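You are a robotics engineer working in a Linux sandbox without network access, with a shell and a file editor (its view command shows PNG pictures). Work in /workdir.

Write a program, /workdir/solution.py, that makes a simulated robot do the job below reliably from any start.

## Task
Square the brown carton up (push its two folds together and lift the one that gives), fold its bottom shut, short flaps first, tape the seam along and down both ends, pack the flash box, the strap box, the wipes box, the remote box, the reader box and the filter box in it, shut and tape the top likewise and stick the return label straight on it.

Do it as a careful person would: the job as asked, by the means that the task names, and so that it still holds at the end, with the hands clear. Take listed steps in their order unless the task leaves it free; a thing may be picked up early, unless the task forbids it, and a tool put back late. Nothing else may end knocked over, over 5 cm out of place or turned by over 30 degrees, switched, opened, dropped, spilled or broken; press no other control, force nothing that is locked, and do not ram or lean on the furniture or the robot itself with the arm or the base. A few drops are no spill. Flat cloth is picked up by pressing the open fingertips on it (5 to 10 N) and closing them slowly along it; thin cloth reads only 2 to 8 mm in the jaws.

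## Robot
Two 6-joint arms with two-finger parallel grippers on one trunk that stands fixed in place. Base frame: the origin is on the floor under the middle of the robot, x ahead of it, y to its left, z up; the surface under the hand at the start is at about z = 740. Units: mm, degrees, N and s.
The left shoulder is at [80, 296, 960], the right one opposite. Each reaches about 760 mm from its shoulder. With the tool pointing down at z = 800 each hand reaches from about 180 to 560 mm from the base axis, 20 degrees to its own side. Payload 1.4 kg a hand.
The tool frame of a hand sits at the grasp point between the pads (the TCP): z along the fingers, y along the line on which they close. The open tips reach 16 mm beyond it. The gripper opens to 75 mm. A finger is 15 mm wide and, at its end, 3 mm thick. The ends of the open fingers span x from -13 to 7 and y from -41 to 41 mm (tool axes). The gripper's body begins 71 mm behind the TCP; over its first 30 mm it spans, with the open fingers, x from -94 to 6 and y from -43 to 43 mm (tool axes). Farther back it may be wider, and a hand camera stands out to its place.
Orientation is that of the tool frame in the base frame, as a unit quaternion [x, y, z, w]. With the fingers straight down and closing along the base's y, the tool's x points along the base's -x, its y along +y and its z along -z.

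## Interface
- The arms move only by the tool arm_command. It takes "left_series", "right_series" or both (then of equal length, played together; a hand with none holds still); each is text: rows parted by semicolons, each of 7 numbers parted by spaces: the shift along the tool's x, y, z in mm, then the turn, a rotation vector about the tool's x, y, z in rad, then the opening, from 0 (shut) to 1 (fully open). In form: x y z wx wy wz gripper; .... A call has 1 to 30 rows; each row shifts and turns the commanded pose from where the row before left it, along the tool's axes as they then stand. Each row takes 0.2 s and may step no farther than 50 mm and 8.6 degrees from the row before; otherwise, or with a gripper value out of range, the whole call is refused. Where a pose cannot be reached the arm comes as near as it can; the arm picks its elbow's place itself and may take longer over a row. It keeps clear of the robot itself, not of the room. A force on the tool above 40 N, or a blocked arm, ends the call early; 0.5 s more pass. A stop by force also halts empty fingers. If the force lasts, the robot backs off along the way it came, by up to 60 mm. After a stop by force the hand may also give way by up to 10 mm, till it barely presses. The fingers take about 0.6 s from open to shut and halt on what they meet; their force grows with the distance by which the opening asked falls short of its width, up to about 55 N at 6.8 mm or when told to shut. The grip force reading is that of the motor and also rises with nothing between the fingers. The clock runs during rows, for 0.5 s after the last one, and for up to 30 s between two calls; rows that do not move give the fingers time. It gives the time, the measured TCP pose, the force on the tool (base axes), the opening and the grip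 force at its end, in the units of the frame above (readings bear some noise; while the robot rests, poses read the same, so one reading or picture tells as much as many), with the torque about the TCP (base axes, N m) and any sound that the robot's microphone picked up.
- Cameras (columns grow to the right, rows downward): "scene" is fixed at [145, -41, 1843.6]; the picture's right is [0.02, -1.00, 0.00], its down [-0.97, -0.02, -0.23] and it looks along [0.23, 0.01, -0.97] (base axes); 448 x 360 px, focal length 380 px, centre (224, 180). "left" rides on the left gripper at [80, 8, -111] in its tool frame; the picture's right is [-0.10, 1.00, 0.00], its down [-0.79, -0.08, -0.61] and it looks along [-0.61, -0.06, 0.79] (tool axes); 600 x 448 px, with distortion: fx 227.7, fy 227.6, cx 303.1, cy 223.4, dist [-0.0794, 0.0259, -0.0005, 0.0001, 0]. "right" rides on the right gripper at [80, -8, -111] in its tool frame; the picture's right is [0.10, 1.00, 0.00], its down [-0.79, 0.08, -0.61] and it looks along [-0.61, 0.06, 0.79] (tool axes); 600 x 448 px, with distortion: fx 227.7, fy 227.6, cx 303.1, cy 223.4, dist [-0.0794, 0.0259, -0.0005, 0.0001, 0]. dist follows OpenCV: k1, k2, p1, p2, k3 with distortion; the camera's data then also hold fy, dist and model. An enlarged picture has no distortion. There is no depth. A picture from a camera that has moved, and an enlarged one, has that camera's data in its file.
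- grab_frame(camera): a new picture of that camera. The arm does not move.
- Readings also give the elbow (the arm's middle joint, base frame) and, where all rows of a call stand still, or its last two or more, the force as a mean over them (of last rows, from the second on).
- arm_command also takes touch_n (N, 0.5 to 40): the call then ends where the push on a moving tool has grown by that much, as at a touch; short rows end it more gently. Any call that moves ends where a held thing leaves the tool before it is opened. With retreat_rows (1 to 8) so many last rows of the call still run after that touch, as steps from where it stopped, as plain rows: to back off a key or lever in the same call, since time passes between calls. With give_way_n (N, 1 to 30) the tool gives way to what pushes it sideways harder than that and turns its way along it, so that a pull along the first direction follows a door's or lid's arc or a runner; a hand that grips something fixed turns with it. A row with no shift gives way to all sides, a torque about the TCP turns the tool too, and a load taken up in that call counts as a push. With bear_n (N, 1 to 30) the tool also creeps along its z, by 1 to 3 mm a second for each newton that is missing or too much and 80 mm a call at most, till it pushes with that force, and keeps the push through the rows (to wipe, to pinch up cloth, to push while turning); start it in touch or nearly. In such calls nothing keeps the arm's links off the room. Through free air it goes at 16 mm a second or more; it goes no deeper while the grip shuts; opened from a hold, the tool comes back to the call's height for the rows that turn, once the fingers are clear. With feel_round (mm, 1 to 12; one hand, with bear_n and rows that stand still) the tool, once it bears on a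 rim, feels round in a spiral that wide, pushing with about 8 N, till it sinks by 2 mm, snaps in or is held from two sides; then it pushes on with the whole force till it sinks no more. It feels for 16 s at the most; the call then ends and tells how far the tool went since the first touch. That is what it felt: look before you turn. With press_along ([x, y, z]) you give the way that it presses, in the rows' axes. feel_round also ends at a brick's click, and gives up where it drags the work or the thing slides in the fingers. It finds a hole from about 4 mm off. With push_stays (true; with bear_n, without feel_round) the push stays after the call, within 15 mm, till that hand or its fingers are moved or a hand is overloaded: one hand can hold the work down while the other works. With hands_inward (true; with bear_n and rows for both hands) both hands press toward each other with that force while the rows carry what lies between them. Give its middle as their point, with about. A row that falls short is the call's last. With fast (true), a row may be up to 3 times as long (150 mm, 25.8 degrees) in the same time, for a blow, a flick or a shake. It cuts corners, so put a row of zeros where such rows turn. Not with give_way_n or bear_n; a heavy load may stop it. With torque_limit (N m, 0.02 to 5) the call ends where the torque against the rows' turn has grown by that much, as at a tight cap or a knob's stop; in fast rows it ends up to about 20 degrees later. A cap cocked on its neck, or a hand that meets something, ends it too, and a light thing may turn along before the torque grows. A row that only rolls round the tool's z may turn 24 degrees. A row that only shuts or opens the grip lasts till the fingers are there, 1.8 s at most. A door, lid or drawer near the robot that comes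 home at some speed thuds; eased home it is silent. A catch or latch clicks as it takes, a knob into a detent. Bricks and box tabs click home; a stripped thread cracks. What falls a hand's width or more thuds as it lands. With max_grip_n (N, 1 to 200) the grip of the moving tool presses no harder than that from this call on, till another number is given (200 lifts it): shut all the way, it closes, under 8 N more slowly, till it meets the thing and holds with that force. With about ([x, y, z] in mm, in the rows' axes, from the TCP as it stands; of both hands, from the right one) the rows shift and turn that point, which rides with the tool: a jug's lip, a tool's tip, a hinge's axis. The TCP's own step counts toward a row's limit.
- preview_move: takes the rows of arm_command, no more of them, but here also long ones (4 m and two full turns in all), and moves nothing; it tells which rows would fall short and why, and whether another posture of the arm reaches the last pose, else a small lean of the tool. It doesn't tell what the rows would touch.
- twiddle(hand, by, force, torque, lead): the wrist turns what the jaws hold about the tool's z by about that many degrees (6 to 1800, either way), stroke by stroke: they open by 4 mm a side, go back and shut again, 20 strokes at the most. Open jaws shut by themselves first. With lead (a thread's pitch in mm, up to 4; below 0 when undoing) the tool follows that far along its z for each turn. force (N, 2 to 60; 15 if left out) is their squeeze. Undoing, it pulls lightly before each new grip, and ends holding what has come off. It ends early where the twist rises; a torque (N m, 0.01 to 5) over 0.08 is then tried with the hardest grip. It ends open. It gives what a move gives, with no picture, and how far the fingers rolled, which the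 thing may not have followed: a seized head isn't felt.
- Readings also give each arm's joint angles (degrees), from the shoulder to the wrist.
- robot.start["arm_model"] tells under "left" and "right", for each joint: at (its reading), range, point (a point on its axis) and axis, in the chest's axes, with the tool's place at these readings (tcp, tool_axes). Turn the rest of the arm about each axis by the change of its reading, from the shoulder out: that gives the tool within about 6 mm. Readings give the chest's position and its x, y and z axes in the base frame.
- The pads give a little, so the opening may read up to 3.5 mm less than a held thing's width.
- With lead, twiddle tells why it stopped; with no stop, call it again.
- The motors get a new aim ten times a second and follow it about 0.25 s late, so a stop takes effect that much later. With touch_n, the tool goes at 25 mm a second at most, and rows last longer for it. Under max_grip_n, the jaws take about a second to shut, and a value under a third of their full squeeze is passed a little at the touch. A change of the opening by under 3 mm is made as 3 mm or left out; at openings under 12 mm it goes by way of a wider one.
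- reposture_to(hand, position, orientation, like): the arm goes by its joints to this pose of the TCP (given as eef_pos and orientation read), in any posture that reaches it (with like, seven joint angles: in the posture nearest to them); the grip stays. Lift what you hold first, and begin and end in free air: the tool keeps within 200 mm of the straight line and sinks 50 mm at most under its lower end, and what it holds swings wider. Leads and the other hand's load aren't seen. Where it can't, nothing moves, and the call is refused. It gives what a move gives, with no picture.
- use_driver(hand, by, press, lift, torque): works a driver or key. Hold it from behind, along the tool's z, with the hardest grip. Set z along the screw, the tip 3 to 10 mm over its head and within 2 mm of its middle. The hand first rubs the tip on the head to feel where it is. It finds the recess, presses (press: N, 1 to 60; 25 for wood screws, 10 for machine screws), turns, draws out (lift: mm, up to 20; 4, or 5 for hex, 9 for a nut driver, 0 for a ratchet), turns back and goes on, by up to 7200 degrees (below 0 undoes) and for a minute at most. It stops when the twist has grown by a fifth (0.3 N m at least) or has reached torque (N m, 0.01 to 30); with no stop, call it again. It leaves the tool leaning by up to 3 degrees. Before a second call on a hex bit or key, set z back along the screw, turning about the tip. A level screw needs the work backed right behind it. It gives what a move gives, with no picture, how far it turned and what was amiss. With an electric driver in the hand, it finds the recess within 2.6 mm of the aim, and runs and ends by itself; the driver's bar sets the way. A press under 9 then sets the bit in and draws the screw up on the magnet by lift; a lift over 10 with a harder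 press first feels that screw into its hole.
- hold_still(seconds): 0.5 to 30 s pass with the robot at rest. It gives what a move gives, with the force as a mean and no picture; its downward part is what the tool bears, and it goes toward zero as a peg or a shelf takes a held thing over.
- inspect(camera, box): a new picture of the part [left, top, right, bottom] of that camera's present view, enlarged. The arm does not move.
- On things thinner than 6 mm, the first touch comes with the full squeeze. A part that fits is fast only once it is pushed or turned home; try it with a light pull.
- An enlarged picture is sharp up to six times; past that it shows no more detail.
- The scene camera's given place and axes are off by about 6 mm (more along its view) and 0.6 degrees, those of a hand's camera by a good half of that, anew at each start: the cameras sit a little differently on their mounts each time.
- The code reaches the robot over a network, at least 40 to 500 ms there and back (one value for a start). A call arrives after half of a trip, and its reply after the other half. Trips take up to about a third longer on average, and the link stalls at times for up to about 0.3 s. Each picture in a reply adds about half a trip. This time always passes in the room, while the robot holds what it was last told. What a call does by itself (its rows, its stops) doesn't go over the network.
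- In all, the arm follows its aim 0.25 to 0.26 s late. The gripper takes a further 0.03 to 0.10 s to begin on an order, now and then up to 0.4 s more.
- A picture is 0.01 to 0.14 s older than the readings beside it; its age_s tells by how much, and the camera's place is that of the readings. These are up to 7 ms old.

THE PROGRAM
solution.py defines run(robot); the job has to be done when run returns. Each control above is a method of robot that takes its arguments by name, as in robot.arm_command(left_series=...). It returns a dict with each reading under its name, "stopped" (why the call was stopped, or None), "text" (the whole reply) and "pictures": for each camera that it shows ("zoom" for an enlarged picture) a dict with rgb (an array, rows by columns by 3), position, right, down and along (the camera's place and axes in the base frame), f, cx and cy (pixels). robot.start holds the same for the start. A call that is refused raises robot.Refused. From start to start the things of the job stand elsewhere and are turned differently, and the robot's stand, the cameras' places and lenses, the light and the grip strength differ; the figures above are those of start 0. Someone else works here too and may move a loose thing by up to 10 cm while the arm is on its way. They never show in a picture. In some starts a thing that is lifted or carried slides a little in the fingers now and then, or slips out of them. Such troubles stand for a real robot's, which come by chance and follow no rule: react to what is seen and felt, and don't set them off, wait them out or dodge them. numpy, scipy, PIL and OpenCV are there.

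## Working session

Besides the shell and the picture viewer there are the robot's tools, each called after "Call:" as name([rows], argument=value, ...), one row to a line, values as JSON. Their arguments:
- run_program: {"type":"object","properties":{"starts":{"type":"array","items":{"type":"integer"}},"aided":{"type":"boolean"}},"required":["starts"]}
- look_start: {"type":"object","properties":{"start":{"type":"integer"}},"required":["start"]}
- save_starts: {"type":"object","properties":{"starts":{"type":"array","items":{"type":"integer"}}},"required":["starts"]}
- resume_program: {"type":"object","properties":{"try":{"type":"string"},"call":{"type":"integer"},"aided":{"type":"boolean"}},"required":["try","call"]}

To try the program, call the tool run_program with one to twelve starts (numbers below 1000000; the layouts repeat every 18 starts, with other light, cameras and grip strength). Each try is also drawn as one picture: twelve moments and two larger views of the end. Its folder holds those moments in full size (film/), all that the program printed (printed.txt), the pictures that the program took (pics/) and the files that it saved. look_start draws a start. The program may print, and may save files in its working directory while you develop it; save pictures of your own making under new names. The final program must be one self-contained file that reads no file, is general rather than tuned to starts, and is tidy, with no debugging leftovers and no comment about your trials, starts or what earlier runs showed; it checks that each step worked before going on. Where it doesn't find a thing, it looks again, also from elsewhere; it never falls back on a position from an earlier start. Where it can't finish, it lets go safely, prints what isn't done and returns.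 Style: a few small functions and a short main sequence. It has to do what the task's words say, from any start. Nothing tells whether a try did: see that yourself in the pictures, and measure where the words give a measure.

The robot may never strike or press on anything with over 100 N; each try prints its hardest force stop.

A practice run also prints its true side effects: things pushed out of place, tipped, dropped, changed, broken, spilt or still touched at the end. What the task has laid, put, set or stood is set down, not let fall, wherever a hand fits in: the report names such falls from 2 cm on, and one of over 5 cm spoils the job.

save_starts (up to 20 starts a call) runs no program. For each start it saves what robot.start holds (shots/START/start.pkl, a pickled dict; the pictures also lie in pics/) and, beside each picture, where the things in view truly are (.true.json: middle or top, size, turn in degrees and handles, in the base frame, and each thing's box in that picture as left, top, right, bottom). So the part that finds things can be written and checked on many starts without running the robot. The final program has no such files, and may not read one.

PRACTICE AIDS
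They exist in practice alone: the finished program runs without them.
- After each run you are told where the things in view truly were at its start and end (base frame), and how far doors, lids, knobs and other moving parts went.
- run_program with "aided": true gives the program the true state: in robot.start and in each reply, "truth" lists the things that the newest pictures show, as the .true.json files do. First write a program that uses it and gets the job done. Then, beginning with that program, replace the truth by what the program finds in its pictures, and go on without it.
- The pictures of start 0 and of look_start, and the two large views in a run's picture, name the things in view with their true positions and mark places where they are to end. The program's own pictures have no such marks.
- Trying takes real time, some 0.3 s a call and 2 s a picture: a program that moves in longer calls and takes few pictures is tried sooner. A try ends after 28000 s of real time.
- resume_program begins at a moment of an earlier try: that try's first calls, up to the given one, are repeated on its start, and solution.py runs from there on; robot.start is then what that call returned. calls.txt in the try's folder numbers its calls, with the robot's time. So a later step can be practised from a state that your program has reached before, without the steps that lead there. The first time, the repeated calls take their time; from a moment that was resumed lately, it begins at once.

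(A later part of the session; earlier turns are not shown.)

Call:
run_program(starts=[404,412,413,414,415,416,417,418,419,420,421,422])

```text
start 404: the program ran to its end; ended at 1678 s after 771 calls; force stops 0; side effects: none; picture: runs/148_start404/film.png
truly, at the start (base frame, mm): brown carton middle [405.0, 108.0, 742.0], turned -97.0 degrees; flash box middle [597.0, 406.0, 764.0], turned -93.0 degrees; brown carton inside top [361.0, 113.0, 818.0], turned -97.0 degrees; strap box middle [592.0, 316.0, 760.0], turned -93.0 degrees; wipes box middle [392.0, 417.0, 758.0], turned -93.0 degrees; remote box middle [380.0, 327.0, 757.0], turned -93.0 degrees; reader box middle [482.0, 322.0, 755.0], turned -93.0 degrees; filter box middle [492.0, 411.0, 754.0], turned -93.0 degrees; return label middle [484.0, -455.0, 815.0], turned -90.0 degrees; brown carton back bottom flap middle [300.0, -31.0, 751.0], turned to 0.0 degrees (shut 90.0, open 0.0); brown carton back wall middle [388.0, -41.0, 751.0], turned to 178.0 degrees (shut 90.0, open 0.0); brown carton front bottom flap middle [317.0, 118.0, 742.0], turned to 0.0 degrees (shut 90.0, open 0.0); loan tray middle [490.0, 368.0, 746.0], turned -93.0 degrees; brown carton left bottom flap middle [325.0, 152.0, 748.0], turned to 0.0 degrees (shut 90.0, open 0.0); brown carton left wall middle [409.0, 142.0, 748.0], turned to 2.0 degrees (shut 90.0, open 0.0); brown carton back top flap middle [476.0, -52.0, 751.0], turned to 0.0 degrees (shut 90.0, open 0.0)
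truly, at the end (base frame, mm): brown carton middle [382.0, 102.0, 792.0], turned 23.0 degrees; flash box middle [385.0, -23.0, 767.0], turned 113.0 degrees; brown carton inside top [412.0, 31.0, 748.0], turned 23.0 degrees; strap box middle [352.0, 52.0, 763.0], turned 115.0 degrees; wipes box middle [353.0, 49.0, 793.0], turned 117.0 degrees; remote box middle [382.0, -21.0, 800.0], turned 110.0 degrees; reader box middle [449.0, 92.0, 758.0], turned -69.0 degrees; filter box middle [483.0, 22.0, 757.0], turned -66.0 degrees; return label middle [413.0, 0.0, 845.0], turned -68.0 degrees; label feeder middle [510.0, -456.0, 777.0], turned -90.0 degrees; loan tray middle [490.0, 368.0, 746.0], turned -93.0 degrees; red tape gun middle [440.0, -241.0, 769.0], turned 12.0 degrees
truly, parts that move: brown carton back bottom flap turns from 90 (shut) to 0 (open) degrees: 0 at the start, 0 to 90.4 on the way, 90 at the end; brown carton back wall turns from 90 (shut) to 0 (open) degrees: 178 at the start, 45 to 178 on the way, 91.3 at the end; brown carton front bottom flap turns from 90 (shut) to 0 (open) degrees: 0 at the start, 0 to 90.4 on the way, 90 at the end; brown carton left bottom flap turns from 90 (shut) to 0 (open) degrees: 0 at the start, 0 to 143 on the way, 89.7 at the end; brown carton left wall turns from 90 (shut) to 0 (open) degrees: 2 at the start, 2 to 108.3 on the way, 88.7 at the end; brown carton back top flap turns from 90 (shut) to 0 (open) degrees: 0 at the start, -0.2 to 90.4 on the way, 90.2 at the end; brown carton front top flap turns from 90 (shut) to 0 (open) degrees: 0 at the start, -1.5 to 90.4 on the way, 90.2 at the end; brown carton left top flap turns from 90 (shut) to 0 (open) degrees: 0 at the start, 0 to 109.1 on the way, 89.9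 at the end

start 412: the program ran to its end; ended at 2103 s after 1039 calls; force stops 0; side effects: none; picture: runs/148_start412/film.png
truly, at the start (base frame, mm): brown carton middle [500.0, 48.0, 742.0], turned -92.0 degrees; flash box middle [554.0, 377.0, 764.0], turned -85.0 degrees; brown carton inside top [455.0, 49.0, 818.0], turned -92.0 degrees; strap box middle [562.0, 287.0, 760.0], turned -85.0 degrees; wipes box middle [349.0, 358.0, 758.0], turned -85.0 degrees; remote box middle [350.0, 267.0, 757.0], turned -85.0 degrees; reader box middle [452.0, 277.0, 755.0], turned -85.0 degrees; filter box middle [449.0, 367.0, 754.0], turned -85.0 degrees; return label middle [540.0, -485.0, 815.0], turned -71.0 degrees; loan tray middle [453.0, 323.0, 746.0], turned -85.0 degrees; brown carton back bottom flap middle [407.0, -100.0, 751.0], turned to 0.0 degrees (shut 90.0, open 0.0); brown carton front bottom flap middle [411.0, 50.0, 742.0], turned to 0.0 degrees (shut 90.0, open 0.0); brown carton left bottom flap middle [416.0, 85.0, 748.0], turned to 0.0 degrees (shut 90.0, open 0.0); brown carton back wall middle [496.0, -102.0, 751.0], turned to 178.0 degrees (shut 90.0, open 0.0); brown carton left wall middle [501.0, 83.0, 748.0], turned to 2.0 degrees (shut 90.0, open 0.0); brown carton left top flap middle [586.0, 80.0, 748.0], turned to 0.0 degrees (shut 90.0, open 0.0)
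truly, at the end (base frame, mm): brown carton middle [408.0, -28.0, 866.0], turned -27.0 degrees; flash box middle [554.0, 377.0, 764.0], turned -85.0 degrees; brown carton inside top [443.0, 40.0, 911.0], turned -27.0 degrees; strap box middle [562.0, 287.0, 760.0], turned -85.0 degrees; wipes box middle [349.0, 358.0, 758.0], turned -85.0 degrees; remote box middle [350.0, 267.0, 757.0], turned -85.0 degrees; reader box middle [452.0, 277.0, 755.0], turned -85.0 degrees; filter box middle [449.0, 367.0, 754.0], turned -85.0 degrees; return label middle [540.0, -485.0, 815.0], turned -71.0 degrees; red tape gun middle [338.0, -468.0, 769.0], turned 66.0 degrees; loan tray middle [453.0, 323.0, 746.0], turned -85.0 degrees
truly, parts that move: brown carton back bottom flap turns from 90 (shut) to 0 (open) degrees: 0 at the start, -0.5 to 90.4 on the way, 53.3 at the end; brown carton front bottom flap turns from 90 (shut) to 0 (open) degrees: 0 at the start, 0 to 90.6 on the way, 53.4 at the end; brown carton left bottom flap turns from 90 (shut) to 0 (open) degrees: 0 at the start, 0 to 144.1 on the way, 88.2 at the end; brown carton back wall turns from 90 (shut) to 0 (open) degrees: 178 at the start, 45 to 178 on the way, 91.5 at the end; brown carton left wall turns from 90 (shut) to 0 (open) degrees: 2 at the start, 2 to 112.3 on the way, 88.5 at the end; brown carton left top flap turns from 90 (shut) to 0 (open) degrees: 0 at the start, 0 to 0 on the way, -0 at the end; brown carton back top flap turns from 90 (shut) to 0 (open) degrees: 0 at the start, -1 to 4.3 on the way, 1 at the end; brown carton front top flap turns from 90 (shut) to 0 (open) degrees: 0 at the start, -1.1 to 1.9 on the way, 1.2 at the end
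Stopped, as the tape gun cannot be reached. Not done: shut and tape the bottom, tip the carton on its end, stand it upright, pack the flash box, pack the strap box, pack the wipes box, pack the remote box, turn the carton for packing, pack the reader box, pack the filter box, fold the short top flaps, shut and tape the top, set the carton ready for the label, put the tape gun back, stick the label on

start 413: the program ran to its end; ended at 1498 s after 760 calls; force stops 0; side effects: none; picture: runs/148_start413/film.png
truly, at the start (base frame, mm): brown carton middle [371.0, 156.0, 742.0], turned -94.0 degrees; flash box middle [522.0, 470.0, 764.0], turned -86.0 degrees; brown carton inside top [326.0, 159.0, 818.0], turned -94.0 degrees; strap box middle [529.0, 380.0, 760.0], turned -86.0 degrees; wipes box middle [318.0, 454.0, 758.0], turned -86.0 degrees; remote box middle [317.0, 364.0, 757.0], turned -86.0 degrees; reader box middle [419.0, 372.0, 755.0], turned -86.0 degrees; filter box middle [417.0, 462.0, 754.0], turned -86.0 degrees; return label middle [423.0, -415.0, 815.0], turned -67.0 degrees; brown carton back bottom flap middle [272.0, 12.0, 751.0], turned to 0.0 degrees (shut 90.0, open 0.0); brown carton back wall middle [361.0, 6.0, 751.0], turned to 178.0 degrees (shut 90.0, open 0.0); brown carton front bottom flap middle [282.0, 162.0, 742.0], turned to 0.0 degrees (shut 90.0, open 0.0); brown carton left bottom flap middle [288.0, 197.0, 748.0], turned to 0.0 degrees (shut 90.0, open 0.0); brown carton left wall middle [373.0, 191.0, 748.0], turned to 2.0 degrees (shut 90.0, open 0.0); brown carton back top flap middle [449.0, 0.0, 751.0], turned to 0.0 degrees (shut 90.0, open 0.0); brown carton front top flap middle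 [459.0, 150.0, 742.0], turned to 0.0 degrees (shut 90.0, open 0.0)
truly, at the end (base frame, mm): brown carton middle [362.0, 112.0, 792.0], turned 23.0 degrees; flash box middle [366.0, -7.0, 767.0], turned 111.0 degrees; brown carton inside top [392.0, 41.0, 748.0], turned 23.0 degrees; strap box middle [336.0, 59.0, 763.0], turned 115.0 degrees; wipes box middle [331.0, 55.0, 793.0], turned 118.0 degrees; remote box middle [359.0, 7.0, 800.0], turned 112.0 degrees; reader box middle [428.0, 98.0, 758.0], turned -68.0 degrees; filter box middle [459.0, 31.0, 757.0], turned -66.0 degrees; return label middle [394.0, 8.0, 845.0], turned -67.0 degrees; loan tray middle [421.0, 418.0, 746.0], turned -86.0 degrees; label feeder middle [447.0, -405.0, 777.0], turned -67.0 degrees
truly, parts that move: brown carton back bottom flap turns from 90 (shut) to 0 (open) degrees: 0 at the start, -0.4 to 90.4 on the way, 90 at the end; brown carton back wall turns from 90 (shut) to 0 (open) degrees: 178 at the start, 45 to 178 on the way, 92.3 at the end; brown carton front bottom flap turns from 90 (shut) to 0 (open) degrees: 0 at the start, 0 to 90.4 on the way, 90 at the end; brown carton left bottom flap turns from 90 (shut) to 0 (open) degrees: 0 at the start, 0 to 146 on the way, 89.7 at the end; brown carton left wall turns from 90 (shut) to 0 (open) degrees: 2 at the start, 2 to 111 on the way, 87.7 at the end; brown carton back top flap turns from 90 (shut) to 0 (open) degrees: 0 at the start, -1 to 90.4 on the way, 90.2 at the end; brown carton front top flap turns from 90 (shut) to 0 (open) degrees: 0 at the start, -1.4 to 90.3 on the way, 90.2 at the end; brown carton left top flap turns from 90 (shut) to 0 (open) degrees: 0 at the start, -0.7 to 109.1 on the way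, 89.9 at the end

start 414: the program ran to its end; ended at 1384 s after 774 calls; force stops 0; side effects: none; picture: runs/148_start414/film.png
truly, at the start (base frame, mm): brown carton middle [400.0, 5.0, 742.0], turned -90.0 degrees; flash box middle [530.0, 314.0, 764.0], turned -90.0 degrees; brown carton inside top [355.0, 5.0, 818.0], turned -90.0 degrees; strap box middle [530.0, 224.0, 760.0], turned -90.0 degrees; wipes box middle [325.0, 314.0, 758.0], turned -90.0 degrees; remote box middle [317.0, 224.0, 757.0], turned -90.0 degrees; reader box middle [420.0, 224.0, 755.0], turned -90.0 degrees; filter box middle [425.0, 314.0, 754.0], turned -90.0 degrees; return label middle [474.0, -510.0, 815.0], turned -90.0 degrees; brown carton front bottom flap middle [311.0, 5.0, 742.0], turned to 0.0 degrees (shut 90.0, open 0.0); loan tray middle [425.0, 270.0, 746.0], turned -90.0 degrees; brown carton left bottom flap middle [315.0, 40.0, 748.0], turned to 0.0 degrees (shut 90.0, open 0.0); brown carton back bottom flap middle [311.0, -145.0, 751.0], turned to 0.0 degrees (shut 90.0, open 0.0); brown carton left wall middle [400.0, 40.0, 748.0], turned to 2.0 degrees (shut 90.0, open 0.0); brown carton back wall middle [400.0, -145.0, 751.0], turned to 178.0 degrees (shut 90.0, open 0.0); brown carton left top flap middle [485.0, 40.0, 748.0], turned to 0.0 degrees (shut 90.0, open 0.0)
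truly, at the end (base frame, mm): brown carton middle [402.0, 89.0, 792.0], turned 19.0 degrees; flash box middle [390.0, -35.0, 767.0], turned 109.0 degrees; brown carton inside top [427.0, 17.0, 748.0], turned 19.0 degrees; strap box middle [373.0, 36.0, 763.0], turned 111.0 degrees; wipes box middle [374.0, 37.0, 793.0], turned 109.0 degrees; remote box middle [389.0, -17.0, 800.0], turned 108.0 degrees; reader box middle [468.0, 73.0, 758.0], turned -72.0 degrees; filter box middle [493.0, 3.0, 757.0], turned -70.0 degrees; return label middle [431.0, -15.0, 845.0], turned -72.0 degrees; red tape gun middle [425.0, -357.0, 769.0], turned 10.0 degrees; label feeder middle [500.0, -510.0, 777.0], turned -90.0 degrees; loan tray middle [425.0, 270.0, 746.0], turned -90.0 degrees
truly, parts that move: brown carton front bottom flap turns from 90 (shut) to 0 (open) degrees: 0 at the start, 0 to 90.4 on the way, 90 at the end; brown carton left bottom flap turns from 90 (shut) to 0 (open) degrees: 0 at the start, 0 to 145.4 on the way, 89.7 at the end; brown carton back bottom flap turns from 90 (shut) to 0 (open) degrees: 0 at the start, 0 to 90.4 on the way, 90 at the end; brown carton left wall turns from 90 (shut) to 0 (open) degrees: 2 at the start, 2 to 109.8 on the way, 87.7 at the end; brown carton back wall turns from 90 (shut) to 0 (open) degrees: 178 at the start, 45 to 178 on the way, 92.3 at the end; brown carton left top flap turns from 90 (shut) to 0 (open) degrees: 0 at the start, 0 to 109.1 on the way, 89.9 at the end; brown carton front top flap turns from 90 (shut) to 0 (open) degrees: 0 at the start, -0.9 to 90.3 on the way, 90.2 at the end; brown carton back top flap turns from 90 (shut) to 0 (open) degrees: 0 at the start, -1.1 to 90.4 on the way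, 90.2 at the end

start 415: the program ran to its end; ended at 1461 s after 803 calls; force stops 0; side effects: none; picture: runs/148_start415/film.png
truly, at the start (base frame, mm): brown carton middle [300.0, 104.0, 742.0], turned -57.0 degrees; flash box middle [505.0, 409.0, 764.0], turned -94.0 degrees; brown carton inside top [263.0, 79.0, 818.0], turned -57.0 degrees; strap box middle [498.0, 320.0, 760.0], turned -94.0 degrees; wipes box middle [301.0, 425.0, 758.0], turned -94.0 degrees; remote box middle [286.0, 336.0, 757.0], turned -94.0 degrees; reader box middle [388.0, 328.0, 755.0], turned -94.0 degrees; filter box middle [400.0, 417.0, 754.0], turned -94.0 degrees; return label middle [478.0, -452.0, 815.0], turned -93.0 degrees; brown carton back bottom flap middle [308.0, -71.0, 751.0], turned to 0.0 degrees (shut 90.0, open 0.0); brown carton front bottom flap middle [226.0, 55.0, 742.0], turned to 0.0 degrees (shut 90.0, open 0.0); brown carton back wall middle [382.0, -22.0, 751.0], turned to 178.0 degrees (shut 90.0, open 0.0); brown carton left bottom flap middle [210.0, 87.0, 748.0], turned to 0.0 degrees (shut 90.0, open 0.0); brown carton left wall middle [281.0, 133.0, 748.0], turned to 2.0 degrees (shut 90.0, open 0.0); brown carton back top flap middle [457.0, 27.0, 751.0], turned to 0.0 degrees (shut 90.0, open 0.0); loan tray middle [397.0, 374.0, 746.0], turned -94.0 degrees
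truly, at the end (base frame, mm): brown carton middle [371.0, 109.0, 792.0], turned 23.0 degrees; flash box middle [376.0, -14.0, 767.0], turned 112.0 degrees; brown carton inside top [401.0, 39.0, 748.0], turned 23.0 degrees; strap box middle [345.0, 59.0, 763.0], turned 114.0 degrees; wipes box middle [340.0, 59.0, 793.0], turned 118.0 degrees; remote box middle [372.0, -18.0, 800.0], turned 109.0 degrees; reader box middle [443.0, 97.0, 758.0], turned -70.0 degrees; filter box middle [473.0, 25.0, 757.0], turned -65.0 degrees; return label middle [405.0, 10.0, 845.0], turned -66.0 degrees; loan tray middle [397.0, 374.0, 746.0], turned -94.0 degrees; label feeder middle [504.0, -453.0, 777.0], turned -93.0 degrees; red tape gun middle [375.0, -208.0, 769.0], turned 5.0 degrees
truly, parts that move: brown carton back bottom flap turns from 90 (shut) to 0 (open) degrees: 0 at the start, -0.1 to 90.3 on the way, 90 at the end; brown carton front bottom flap turns from 90 (shut) to 0 (open) degrees: 0 at the start, 0 to 90.4 on the way, 90 at the end; brown carton back wall turns from 90 (shut) to 0 (open) degrees: 178 at the start, 45 to 178 on the way, 92.3 at the end; brown carton left bottom flap turns from 90 (shut) to 0 (open) degrees: 0 at the start, 0 to 144.6 on the way, 89.7 at the end; brown carton left wall turns from 90 (shut) to 0 (open) degrees: 2 at the start, 2 to 110.8 on the way, 87.7 at the end; brown carton back top flap turns from 90 (shut) to 0 (open) degrees: 0 at the start, -0.8 to 90.4 on the way, 90.2 at the end; brown carton front top flap turns from 90 (shut) to 0 (open) degrees: 0 at the start, -1.8 to 90.3 on the way, 90.2 at the end; brown carton left top flap turns from 90 (shut) to 0 (open) degrees: 0 at the start, 0 to 109.1 on the way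, 89.9 at the end

start 416: the program ran to its end; ended at 2053 s after 1045 calls; force stops 0; side effects: rt gun on the floor; picture: runs/148_start416/film.png
truly, at the start (base frame, mm): flash box middle [509.0, 360.0, 764.0], turned -89.0 degrees; brown carton inside top [381.0, 83.0, 818.0], turned -112.0 degrees; strap box middle [511.0, 270.0, 760.0], turned -89.0 degrees; wipes box middle [304.0, 357.0, 758.0], turned -89.0 degrees; remote box middle [298.0, 266.0, 757.0], turned -89.0 degrees; reader box middle [401.0, 268.0, 755.0], turned -89.0 degrees; filter box middle [404.0, 358.0, 754.0], turned -89.0 degrees; return label middle [491.0, -486.0, 815.0], turned -99.0 degrees; brown carton back bottom flap middle [283.0, -39.0, 751.0], turned to 0.0 degrees (shut 90.0, open 0.0); brown carton back wall middle [365.0, -73.0, 751.0], turned to 178.0 degrees (shut 90.0, open 0.0); brown carton front bottom flap middle [340.0, 100.0, 742.0], turned to 0.0 degrees (shut 90.0, open 0.0); brown carton left bottom flap middle [357.0, 131.0, 748.0], turned to 0.0 degrees (shut 90.0, open 0.0); brown carton left wall middle [435.0, 98.0, 748.0], turned to 2.0 degrees (shut 90.0, open 0.0); brown carton back top flap middle [447.0, -106.0, 751.0], turned to 0.0 degrees (shut 90.0, open 0.0); loan tray middle [405.0, 314.0, 746.0], turned -89.0 degrees; brown carton front top flap middle [504.0, 32.0, 742.0], turned to 0.0 degrees (shut 90.0, open 0.0)
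truly, at the end (base frame, mm): brown carton middle [383.0, 90.0, 792.0], turned 19.0 degrees; flash box middle [375.0, -36.0, 767.0], turned 109.0 degrees; brown carton inside top [408.0, 17.0, 748.0], turned 19.0 degrees; strap box middle [351.0, 38.0, 763.0], turned 110.0 degrees; wipes box middle [346.0, 38.0, 793.0], turned 110.0 degrees; remote box middle [378.0, -38.0, 800.0], turned 105.0 degrees; reader box middle [446.0, 75.0, 758.0], turned -74.0 degrees; filter box middle [468.0, -3.0, 757.0], turned -70.0 degrees; return label middle [455.0, -552.0, 815.0], turned -111.0 degrees; loan tray middle [405.0, 314.0, 746.0], turned -89.0 degrees; label feeder middle [479.0, -561.0, 777.0], turned -111.0 degrees
truly, parts that move: brown carton back bottom flap turns from 90 (shut) to 0 (open) degrees: 0 at the start, 0 to 90.4 on the way, 90 at the end; brown carton back wall turns from 90 (shut) to 0 (open) degrees: 178 at the start, 45 to 178 on the way, 91.4 at the end; brown carton front bottom flap turns from 90 (shut) to 0 (open) degrees: 0 at the start, 0 to 90.5 on the way, 90 at the end; brown carton left bottom flap turns from 90 (shut) to 0 (open) degrees: 0 at the start, 0 to 143.7 on the way, 89.7 at the end; brown carton left wall turns from 90 (shut) to 0 (open) degrees: 2 at the start, 2 to 110.6 on the way, 88.6 at the end; brown carton back top flap turns from 90 (shut) to 0 (open) degrees: 0 at the start, -1 to 90.5 on the way, 90.1 at the end; brown carton front top flap turns from 90 (shut) to 0 (open) degrees: 0 at the start, -1.6 to 90.4 on the way, 90.3 at the end; brown carton left top flap turns from 90 (shut) to 0 (open) degrees: 0 at the start, 0 to 109.1 on the way, 90 at the end
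Stopped, as the tape gun is not to be seen. Not done: put the tape gun back, stick the label on

start 417: the program ran to its end; ended at 681 s after 364 calls; force stops 1, the hardest at 40 N; side effects: none; picture: runs/148_start417/film.png
truly, at the start (base frame, mm): brown carton middle [500.0, 205.0, 742.0], turned -90.0 degrees; flash box middle [448.0, 382.0, 764.0], turned 95.0 degrees; brown carton inside top [455.0, 205.0, 818.0], turned -90.0 degrees; strap box middle [439.0, 472.0, 760.0], turned 95.0 degrees; wipes box middle [652.0, 401.0, 758.0], turned 95.0 degrees; remote box middle [651.0, 492.0, 757.0], turned 95.0 degrees; reader box middle [549.0, 482.0, 755.0], turned 95.0 degrees; filter box middle [552.0, 392.0, 754.0], turned 95.0 degrees; return label middle [574.0, -310.0, 815.0], turned -90.0 degrees; brown carton back bottom flap middle [411.0, 55.0, 751.0], turned to 0.0 degrees (shut 90.0, open 0.0); brown carton left bottom flap middle [415.0, 240.0, 748.0], turned to 0.0 degrees (shut 90.0, open 0.0); brown carton front bottom flap middle [411.0, 205.0, 742.0], turned to 0.0 degrees (shut 90.0, open 0.0); brown carton back wall middle [500.0, 55.0, 751.0], turned to 178.0 degrees (shut 90.0, open 0.0); brown carton left wall middle [500.0, 240.0, 748.0], turned to 2.0 degrees (shut 90.0, open 0.0); loan tray middle [548.0, 436.0, 746.0], turned 95.0 degrees; brown carton back top flap middle [589.0, 55.0, 751.0], turned to 0.0 degrees (shut 90.0, open 0.0)
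truly, at the end (base frame, mm): brown carton middle [449.0, 81.0, 742.0], turned -82.0 degrees; flash box middle [448.0, 382.0, 764.0], turned 95.0 degrees; brown carton inside top [405.0, 75.0, 818.0], turned -82.0 degrees; strap box middle [439.0, 472.0, 760.0], turned 95.0 degrees; wipes box middle [652.0, 401.0, 758.0], turned 95.0 degrees; remote box middle [651.0, 492.0, 757.0], turned 95.0 degrees; reader box middle [549.0, 482.0, 755.0], turned 95.0 degrees; filter box middle [552.0, 392.0, 754.0], turned 95.0 degrees; return label middle [574.0, -310.0, 815.0], turned -90.0 degrees; red tape gun middle [377.0, -311.0, 769.0], turned 31.0 degrees
truly, parts that move: brown carton back bottom flap turns from 90 (shut) to 0 (open) degrees: 0 at the start, 0 to 0 on the way, 0 at the end; brown carton left bottom flap turns from 90 (shut) to 0 (open) degrees: 0 at the start, 0 to 0 on the way, 0 at the end; brown carton front bottom flap turns from 90 (shut) to 0 (open) degrees: 0 at the start, 0 to 0.1 on the way, 0.1 at the end; brown carton back wall turns from 90 (shut) to 0 (open) degrees: 178 at the start, 178 to 178 on the way, 178 at the end; brown carton left wall turns from 90 (shut) to 0 (open) degrees: 2 at the start, 2 to 2 on the way, 2 at the end; brown carton back top flap turns from 90 (shut) to 0 (open) degrees: 0 at the start, 0 to 0 on the way, 0 at the end; brown carton left top flap turns from 90 (shut) to 0 (open) degrees: 0 at the start, 0 to 0 on the way, 0 at the end; brown carton front top flap turns from 90 (shut) to 0 (open) degrees: 0 at the start, 0 to 0.1 on the way, 0.1 at the end
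Stopped, as a hand was stopped. Not done: square the carton up, stand it on its top, set its walls square, fold the short bottom flaps, shut and tape the bottom, tip the carton on its end, stand it upright, pack the flash box, pack the strap box, pack the wipes box, pack the remote box, turn the carton for packing, pack the reader box, pack the filter box, fold the short top flaps, shut and tape the top, set the carton ready for the label, put the tape gun back, stick the label on

start 418: the program ran to its end; ended at 1546 s after 776 calls; force stops 0; side effects: none; picture: runs/148_start418/film.png
truly, at the start (base frame, mm): brown carton middle [455.0, 44.0, 742.0], turned -73.0 degrees; flash box middle [601.0, 347.0, 764.0], turned -86.0 degrees; brown carton inside top [413.0, 31.0, 818.0], turned -73.0 degrees; strap box middle [607.0, 257.0, 760.0], turned -86.0 degrees; wipes box middle [396.0, 333.0, 758.0], turned -86.0 degrees; remote box middle [394.0, 243.0, 757.0], turned -86.0 degrees; reader box middle [497.0, 250.0, 755.0], turned -86.0 degrees; filter box middle [496.0, 340.0, 754.0], turned -86.0 degrees; return label middle [566.0, -476.0, 815.0], turned -99.0 degrees; loan tray middle [499.0, 296.0, 746.0], turned -86.0 degrees; brown carton left bottom flap middle [364.0, 52.0, 748.0], turned to 0.0 degrees (shut 90.0, open 0.0); brown carton left wall middle [445.0, 77.0, 748.0], turned to 2.0 degrees (shut 90.0, open 0.0); brown carton back bottom flap middle [415.0, -126.0, 751.0], turned to 0.0 degrees (shut 90.0, open 0.0); brown carton front bottom flap middle [370.0, 17.0, 742.0], turned to 0.0 degrees (shut 90.0, open 0.0); brown carton left top flap middle [526.0, 103.0, 748.0], turned to 0.0 degrees (shut 90.0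, open 0.0); brown carton back wall middle [500.0, -99.0, 751.0], turned to 178.0 degrees (shut 90.0, open 0.0)
truly, at the end (base frame, mm): brown carton middle [420.0, 82.0, 792.0], turned 20.0 degrees; flash box middle [412.0, -49.0, 767.0], turned 111.0 degrees; brown carton inside top [447.0, 10.0, 748.0], turned 20.0 degrees; strap box middle [386.0, 25.0, 763.0], turned 112.0 degrees; wipes box middle [385.0, 28.0, 793.0], turned 114.0 degrees; remote box middle [415.0, -47.0, 800.0], turned 107.0 degrees; reader box middle [479.0, 67.0, 758.0], turned -72.0 degrees; filter box middle [512.0, -8.0, 757.0], turned -69.0 degrees; return label middle [449.0, -16.0, 845.0], turned -70.0 degrees; loan tray middle [499.0, 296.0, 746.0], turned -86.0 degrees
truly, parts that move: brown carton left bottom flap turns from 90 (shut) to 0 (open) degrees: 0 at the start, 0 to 143.3 on the way, 89.7 at the end; brown carton left wall turns from 90 (shut) to 0 (open) degrees: 2 at the start, 2 to 108.7 on the way, 88.9 at the end; brown carton back bottom flap turns from 90 (shut) to 0 (open) degrees: 0 at the start, 0 to 90.4 on the way, 90 at the end; brown carton front bottom flap turns from 90 (shut) to 0 (open) degrees: 0 at the start, 0 to 90.4 on the way, 90 at the end; brown carton left top flap turns from 90 (shut) to 0 (open) degrees: 0 at the start, 0 to 109 on the way, 89.9 at the end; brown carton back wall turns from 90 (shut) to 0 (open) degrees: 178 at the start, 45 to 178 on the way, 91.1 at the end; brown carton back top flap turns from 90 (shut) to 0 (open) degrees: 0 at the start, -1.5 to 90.7 on the way, 90.2 at the end; brown carton front top flap turns from 90 (shut) to 0 (open) degrees: 0 at the start, -1.1 to 90.3 on the way, 90.2 at the end

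start 419: the program ran to its end; ended at 1540 s after 800 calls; force stops 0; side effects: none; picture: runs/148_start419/film.png
truly, at the start (base frame, mm): brown carton middle [319.0, 81.0, 742.0], turned -70.0 degrees; flash box middle [498.0, 368.0, 764.0], turned -90.0 degrees; brown carton inside top [277.0, 66.0, 818.0], turned -70.0 degrees; strap box middle [498.0, 278.0, 760.0], turned -90.0 degrees; wipes box middle [293.0, 369.0, 758.0], turned -90.0 degrees; remote box middle [285.0, 279.0, 757.0], turned -90.0 degrees; reader box middle [388.0, 279.0, 755.0], turned -90.0 degrees; filter box middle [393.0, 369.0, 754.0], turned -90.0 degrees; return label middle [446.0, -467.0, 815.0], turned -104.0 degrees; brown carton front bottom flap middle [235.0, 51.0, 742.0], turned to 0.0 degrees (shut 90.0, open 0.0); brown carton back bottom flap middle [285.0, -90.0, 751.0], turned to 0.0 degrees (shut 90.0, open 0.0); brown carton left bottom flap middle [227.0, 85.0, 748.0], turned to 0.0 degrees (shut 90.0, open 0.0); loan tray middle [393.0, 325.0, 746.0], turned -90.0 degrees; brown carton back wall middle [369.0, -60.0, 751.0], turned to 178.0 degrees (shut 90.0, open 0.0); brown carton left wall middle [307.0, 114.0, 748.0], turned to 2.0 degrees (shut 90.0, open 0.0); brown carton left top flap middle [387.0, 143.0, 748.0], turned to 0.0 degrees (shut 90.0, open 0.0)
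truly, at the end (base frame, mm): brown carton middle [393.0, 92.0, 792.0], turned 19.0 degrees; flash box middle [387.0, -37.0, 767.0], turned 111.0 degrees; brown carton inside top [418.0, 19.0, 748.0], turned 19.0 degrees; strap box middle [363.0, 38.0, 763.0], turned 111.0 degrees; wipes box middle [358.0, 38.0, 793.0], turned 113.0 degrees; remote box middle [390.0, -38.0, 800.0], turned 107.0 degrees; reader box middle [459.0, 75.0, 758.0], turned -73.0 degrees; filter box middle [482.0, 1.0, 757.0], turned -71.0 degrees; return label middle [423.0, -10.0, 845.0], turned -71.0 degrees; loan tray middle [393.0, 325.0, 746.0], turned -90.0 degrees; label feeder middle [471.0, -473.0, 777.0], turned -104.0 degrees; red tape gun middle [391.0, -288.0, 769.0], turned 14.0 degrees
truly, parts that move: brown carton front bottom flap turns from 90 (shut) to 0 (open) degrees: 0 at the start, 0 to 90.4 on the way, 90 at the end; brown carton back bottom flap turns from 90 (shut) to 0 (open) degrees: 0 at the start, 0 to 90.3 on the way, 90 at the end; brown carton left bottom flap turns from 90 (shut) to 0 (open) degrees: 0 at the start, 0 to 143.6 on the way, 89.7 at the end; brown carton back wall turns from 90 (shut) to 0 (open) degrees: 178 at the start, 45 to 178 on the way, 91.5 at the end; brown carton left wall turns from 90 (shut) to 0 (open) degrees: 2 at the start, 2 to 107.2 on the way, 88.5 at the end; brown carton left top flap turns from 90 (shut) to 0 (open) degrees: 0 at the start, 0 to 109 on the way, 89.9 at the end; brown carton front top flap turns from 90 (shut) to 0 (open) degrees: 0 at the start, -0.2 to 90.3 on the way, 90.2 at the end; brown carton back top flap turns from 90 (shut) to 0 (open) degrees: 0 at the start, -1.4 to 90.4 on the way,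 90.2 at the end

start 420: the program ran to its end; ended at 1629 s after 783 calls; force stops 0; side effects: none; picture: runs/148_start420/film.png
truly, at the start (base frame, mm): brown carton middle [424.0, -20.0, 742.0], turned -99.0 degrees; flash box middle [603.0, 273.0, 764.0], turned -94.0 degrees; brown carton inside top [380.0, -13.0, 818.0], turned -99.0 degrees; strap box middle [597.0, 183.0, 760.0], turned -94.0 degrees; wipes box middle [398.0, 287.0, 758.0], turned -94.0 degrees; remote box middle [384.0, 197.0, 757.0], turned -94.0 degrees; reader box middle [487.0, 190.0, 755.0], turned -94.0 degrees; filter box middle [498.0, 280.0, 754.0], turned -94.0 degrees; return label middle [549.0, -546.0, 815.0], turned -94.0 degrees; brown carton back bottom flap middle [312.0, -154.0, 751.0], turned to 0.0 degrees (shut 90.0, open 0.0); brown carton back wall middle [400.0, -168.0, 751.0], turned to 178.0 degrees (shut 90.0, open 0.0); brown carton front bottom flap middle [337.0, -6.0, 742.0], turned to 0.0 degrees (shut 90.0, open 0.0); brown carton left bottom flap middle [346.0, 28.0, 748.0], turned to 0.0 degrees (shut 90.0, open 0.0); loan tray middle [495.0, 236.0, 746.0], turned -94.0 degrees; brown carton left wall middle [430.0, 14.0, 748.0], turned to 2.0 degrees (shut 90.0, open 0.0); brown carton back top flap middle [488.0, -183.0, 751.0], turned to 0.0 degrees (shut 90.0, open 0.0)
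truly, at the end (base frame, mm): brown carton middle [402.0, 75.0, 792.0], turned 19.0 degrees; flash box middle [397.0, -48.0, 767.0], turned 110.0 degrees; brown carton inside top [427.0, 2.0, 748.0], turned 19.0 degrees; strap box middle [374.0, 24.0, 763.0], turned 112.0 degrees; wipes box middle [372.0, 24.0, 793.0], turned 113.0 degrees; remote box middle [399.0, -49.0, 800.0], turned 106.0 degrees; reader box middle [472.0, 61.0, 758.0], turned -73.0 degrees; filter box middle [491.0, -18.0, 757.0], turned -68.0 degrees; return label middle [431.0, -26.0, 845.0], turned -70.0 degrees; red tape gun middle [489.0, -353.0, 769.0], turned 1.0 degrees
truly, parts that move: brown carton back bottom flap turns from 90 (shut) to 0 (open) degrees: 0 at the start, 0 to 90.3 on the way, 90 at the end; brown carton back wall turns from 90 (shut) to 0 (open) degrees: 178 at the start, 45 to 178 on the way, 91.8 at the end; brown carton front bottom flap turns from 90 (shut) to 0 (open) degrees: 0 at the start, 0 to 90.4 on the way, 90 at the end; brown carton left bottom flap turns from 90 (shut) to 0 (open) degrees: 0 at the start, 0 to 144 on the way, 89.7 at the end; brown carton left wall turns from 90 (shut) to 0 (open) degrees: 2 at the start, 2 to 106.9 on the way, 88.2 at the end; brown carton back top flap turns from 90 (shut) to 0 (open) degrees: 0 at the start, 0 to 90.4 on the way, 90.2 at the end; brown carton front top flap turns from 90 (shut) to 0 (open) degrees: 0 at the start, -1.5 to 90.3 on the way, 90.2 at the end; brown carton left top flap turns from 90 (shut) to 0 (open) degrees: 0 at the start, 0 to 109.1 on the way, 89.9 at the end

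start 421: the program ran to its end; ended at 1451 s after 754 calls; force stops 0; side effects: none; picture: runs/148_start421/film.png
truly, at the start (base frame, mm): brown carton middle [409.0, 137.0, 742.0], turned -89.0 degrees; flash box middle [541.0, 483.0, 764.0], turned -76.0 degrees; brown carton inside top [365.0, 136.0, 818.0], turned -89.0 degrees; strap box middle [563.0, 396.0, 760.0], turned -76.0 degrees; wipes box middle [342.0, 433.0, 758.0], turned -76.0 degrees; remote box middle [356.0, 344.0, 757.0], turned -76.0 degrees; reader box middle [456.0, 369.0, 755.0], turned -76.0 degrees; filter box middle [439.0, 458.0, 754.0], turned -76.0 degrees; return label middle [541.0, -407.0, 815.0], turned -89.0 degrees; brown carton back bottom flap middle [324.0, -15.0, 751.0], turned to 0.0 degrees (shut 90.0, open 0.0); brown carton back wall middle [413.0, -13.0, 751.0], turned to 178.0 degrees (shut 90.0, open 0.0); brown carton front bottom flap middle [321.0, 135.0, 742.0], turned to 0.0 degrees (shut 90.0, open 0.0); brown carton left bottom flap middle [324.0, 170.0, 748.0], turned to 0.0 degrees (shut 90.0, open 0.0); brown carton left wall middle [409.0, 172.0, 748.0], turned to 2.0 degrees (shut 90.0, open 0.0); brown carton back top flap middle [502.0, -11.0, 751.0], turned to 0.0 degrees (shut 90.0, open 0.0); brown carton front top flap middle [498.0, 139.0, 742.0], turned to 0.0 degrees (shut 90.0, open 0.0)
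truly, at the end (base frame, mm): brown carton middle [373.0, 111.0, 792.0], turned 22.0 degrees; flash box middle [372.0, -16.0, 767.0], turned 111.0 degrees; brown carton inside top [403.0, 40.0, 748.0], turned 22.0 degrees; strap box middle [341.0, 57.0, 763.0], turned 113.0 degrees; wipes box middle [339.0, 56.0, 793.0], turned 117.0 degrees; remote box middle [377.0, -16.0, 800.0], turned 110.0 degrees; reader box middle [427.0, 94.0, 758.0], turned -70.0 degrees; filter box middle [462.0, 28.0, 757.0], turned -68.0 degrees; return label middle [404.0, 8.0, 845.0], turned -68.0 degrees; loan tray middle [450.0, 415.0, 746.0], turned -76.0 degrees
truly, parts that move: brown carton back bottom flap turns from 90 (shut) to 0 (open) degrees: 0 at the start, -0.1 to 90.4 on the way, 90 at the end; brown carton back wall turns from 90 (shut) to 0 (open) degrees: 178 at the start, 45 to 178 on the way, 90.7 at the end; brown carton front bottom flap turns from 90 (shut) to 0 (open) degrees: 0 at the start, 0 to 90.5 on the way, 90 at the end; brown carton left bottom flap turns from 90 (shut) to 0 (open) degrees: 0 at the start, 0 to 142.2 on the way, 89.7 at the end; brown carton left wall turns from 90 (shut) to 0 (open) degrees: 2 at the start, 2 to 111.3 on the way, 89.3 at the end; brown carton back top flap turns from 90 (shut) to 0 (open) degrees: 0 at the start, -0.6 to 90.6 on the way, 90.2 at the end; brown carton front top flap turns from 90 (shut) to 0 (open) degrees: 0 at the start, -1.8 to 90.3 on the way, 90.2 at the end; brown carton left top flap turns from 90 (shut) to 0 (open) degrees: 0 at the start, 0 to 109.1 on the way, 89.9 at the end

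start 422: the program ran to its end; ended at 1482 s after 779 calls; force stops 0; side effects: none; picture: runs/148_start422/film.png
truly, at the start (base frame, mm): brown carton middle [405.0, 108.0, 742.0], turned -97.0 degrees; flash box middle [597.0, 406.0, 764.0], turned -93.0 degrees; brown carton inside top [361.0, 113.0, 818.0], turned -97.0 degrees; strap box middle [592.0, 316.0, 760.0], turned -93.0 degrees; wipes box middle [392.0, 417.0, 758.0], turned -93.0 degrees; remote box middle [380.0, 327.0, 757.0], turned -93.0 degrees; reader box middle [482.0, 322.0, 755.0], turned -93.0 degrees; filter box middle [492.0, 411.0, 754.0], turned -93.0 degrees; return label middle [484.0, -455.0, 815.0], turned -90.0 degrees; brown carton back bottom flap middle [300.0, -31.0, 751.0], turned to 0.0 degrees (shut 90.0, open 0.0); brown carton back wall middle [388.0, -41.0, 751.0], turned to 178.0 degrees (shut 90.0, open 0.0); brown carton front bottom flap middle [317.0, 118.0, 742.0], turned to 0.0 degrees (shut 90.0, open 0.0); brown carton left bottom flap middle [325.0, 152.0, 748.0], turned to 0.0 degrees (shut 90.0, open 0.0); brown carton left wall middle [409.0, 142.0, 748.0], turned to 2.0 degrees (shut 90.0, open 0.0); brown carton back top flap middle [476.0, -52.0, 751.0], turned to 0.0 degrees (shut 90.0, open 0.0); brown carton front top flap middle [493.0, 97.0, 742.0], turned to 0.0 degrees (shut 90.0, open 0.0)
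truly, at the end (base frame, mm): brown carton middle [384.0, 109.0, 792.0], turned 22.0 degrees; flash box middle [381.0, -14.0, 767.0], turned 111.0 degrees; brown carton inside top [413.0, 37.0, 748.0], turned 22.0 degrees; strap box middle [353.0, 56.0, 763.0], turned 112.0 degrees; wipes box middle [356.0, 53.0, 793.0], turned 113.0 degrees; remote box middle [374.0, 2.0, 800.0], turned 115.0 degrees; reader box middle [446.0, 95.0, 758.0], turned -71.0 degrees; filter box middle [478.0, 27.0, 757.0], turned -67.0 degrees; return label middle [408.0, 13.0, 845.0], turned -67.0 degrees; label feeder middle [510.0, -456.0, 777.0], turned -90.0 degrees; loan tray middle [490.0, 368.0, 746.0], turned -93.0 degrees; red tape gun middle [431.0, -235.0, 769.0], turned 12.0 degrees
truly, parts that move: brown carton back bottom flap turns from 90 (shut) to 0 (open) degrees: 0 at the start, 0 to 90.3 on the way, 90 at the end; brown carton back wall turns from 90 (shut) to 0 (open) degrees: 178 at the start, 45 to 178 on the way, 90.7 at the end; brown carton front bottom flap turns from 90 (shut) to 0 (open) degrees: 0 at the start, 0 to 90.4 on the way, 90 at the end; brown carton left bottom flap turns from 90 (shut) to 0 (open) degrees: 0 at the start, 0 to 143 on the way, 89.7 at the end; brown carton left wall turns from 90 (shut) to 0 (open) degrees: 2 at the start, 2 to 109 on the way, 89.3 at the end; brown carton back top flap turns from 90 (shut) to 0 (open) degrees: 0 at the start, 0 to 90.7 on the way, 90 at the end; brown carton front top flap turns from 90 (shut) to 0 (open) degrees: 0 at the start, -1.7 to 90.3 on the way, 89.9 at the end; brown carton left top flap turns from 90 (shut) to 0 (open) degrees: 0 at the start, 0 to 109.1 on the way, 89.7 at the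 end
```

```bash
cd /workdir && python3 - <<'E'
import cv2,numpy as np
ims=[cv2.imread(f'/workdir/runs/148_start{s}/film.png')[:600] for s in (412,416,417)]
cv2.imwrite('/workdir/pics/m.png',np.vstack(ims))
E
for s in 412 416 417; do ls runs/148_start$s/pics/*.png | wc -l; done; awk '{printf "%s:%s:%s ",$1,$2,substr($4,1,3)}' runs/148_start417/calls.txt | cut -c1500-
```

```text
395
375
151
 120:198.1:ins 121:198.6:ins 122:203.9:arm 123:205.1:hol 124:205.4:ins 125:205.8:ins 126:207.1:arm 127:211.1:arm 128:212.4:hol 129:212.6:ins 130:213.1:ins 131:214.8:arm 132:217.3:arm 133:221.6:arm 134:222.9:hol 135:223.1:ins 136:223.5:ins 137:226.5:arm 138:227.5:arm 139:228.8:arm 140:231.2:arm 141:236.8:arm 142:238.0:hol 143:238.3:ins 144:240.4:ins 145:245.4:arm 146:250.6:arm 147:251.8:hol 148:252.0:ins 149:252.5:ins 150:253.1:ins 151:254.4:arm 152:257.7:arm 153:258.9:hol 154:259.2:ins 155:259.7:ins 156:260.3:ins 157:262.8:arm 158:267.4:arm 159:269.2:arm 160:273.0:arm 161:277.0:arm 162:278.3:hol 163:278.5:ins 164:279.0:ins 165:283.8:arm 166:288.3:arm 167:289.5:hol 168:289.8:ins 169:290.2:ins 170:290.8:ins 171:292.1:arm 172:297.3:arm 173:298.5:hol 174:298.7:ins 175:299.2:ins 176:299.7:ins 177:301.2:arm 178:302.1:arm 179:303.1:arm 180:304.0:arm 181:305.0:arm 182:305.9:arm 183:307.5:arm 184:309.0:arm 185:311.7:arm 186:314.3:arm 187:316.9:arm 188:317.9:rep 189:321.6:arm 190:322.6:rep 191:323.8:hol 192:324.1:ins 193:324.8:ins 194:329.4:arm 195:330.6:hol 196:330.8:ins 197:335.0:arm 198:340.5:arm 199:341.7:hol 200:341.9:ins 201:347.2:arm 202:351.5:hol 203:351.8:ins 204:355.8:arm 205:360.0:arm 206:361.3:hol 207:361.5:ins 208:362.0:ins 209:362.6:ins 210:363.9:arm 211:367.2:arm 212:368.5:hol 213:368.7:ins 214:369.2:ins 215:369.7:ins 216:372.2:arm 217:374.8:arm 218:376.6:arm 219:380.4:arm 220:384.4:arm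 221:385.6:hol 222:385.9:ins 223:386.3:ins 224:390.8:arm 225:395.2:arm 226:396.4:hol 227:396.6:ins 228:397.1:ins 229:397.6:ins 230:398.9:arm 231:404.0:arm 232:405.2:hol 233:405.5:ins 234:405.9:ins 235:406.4:ins 236:407.8:arm 237:408.8:arm 238:409.7:arm 239:410.7:arm 240:411.6:arm 241:412.6:arm 242:413.5:arm 243:420.5:arm 244:425.7:arm 245:427.8:arm 246:430.6:arm 247:433.4:arm 248:436.0:arm 249:440.4:arm 250:441.6:hol 251:441.8:ins 252:442.6:ins 253:443.9:ins 254:448.9:arm 255:450.1:hol 256:450.3:ins 257:455.1:arm 258:460.5:arm 259:461.8:hol 260:462.0:ins 261:467.3:arm 262:471.3:hol 263:471.5:ins 264:475.6:arm 265:479.4:arm 266:480.6:hol 267:480.8:ins 268:481.3:ins 269:481.8:ins 270:483.2:arm 271:486.7:arm 272:487.9:hol 273:488.2:ins 274:488.6:ins 275:489.1:ins 276:491.7:arm 277:494.9:arm 278:496.7:arm 279:500.5:arm 280:504.5:arm 281:505.8:hol 282:506.0:ins 283:506.4:ins 284:511.0:arm 285:515.4:arm 286:516.6:hol 287:516.9:ins 288:517.3:ins 289:517.8:ins 290:519.1:arm 291:524.3:arm 292:525.5:hol 293:525.7:ins 294:526.2:ins 295:526.8:ins 296:528.4:arm 297:529.3:arm 298:530.3:arm 299:531.2:arm 300:538.4:arm 301:543.9:arm 302:546.0:arm 303:548.8:arm 304:551.6:arm 305:554.2:arm 306:558.6:arm 307:559.8:hol 308:560.0:ins 309:560.8:ins 310:562.2:ins 311:568.0:arm 312:569.2:hol 313:569.4:ins 314:574.8:arm 315:581.0:arm 316:582.2:hol 317:582.4:ins 318:588.4:arm 319:592.5:hol 320:592.7:ins 321:596.8:arm 322:600.6:arm 323:601.9:hol 324:602.1:ins 325:602.5:ins 326:603.1:ins 327:604.4:arm 328:607.8:arm 329:609.0:hol 330:609.3:ins 331:609.8:ins 332:610.3:ins 333:612.9:arm 334:616.2:arm 335:617.9:arm 336:621.7:arm 337:625.7:arm 338:627.0:hol 339:627.2:ins 340:627.7:ins 341:632.2:arm 342:636.7:arm 343:638.0:hol 344:638.2:ins 345:638.6:ins 346:639.2:ins 347:640.4:arm 348:645.6:arm 349:646.8:hol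 350:647.0:ins 351:647.5:ins 352:648.1:ins 353:649.6:arm 354:650.6:arm 355:651.5:arm 356:652.5:arm 357:653.6:arm 358:660.5:arm 359:665.8:arm 360:668.0:arm 361:670.7:arm 362:673.5:arm 363:676.1:arm 364:680.5:arm 
```

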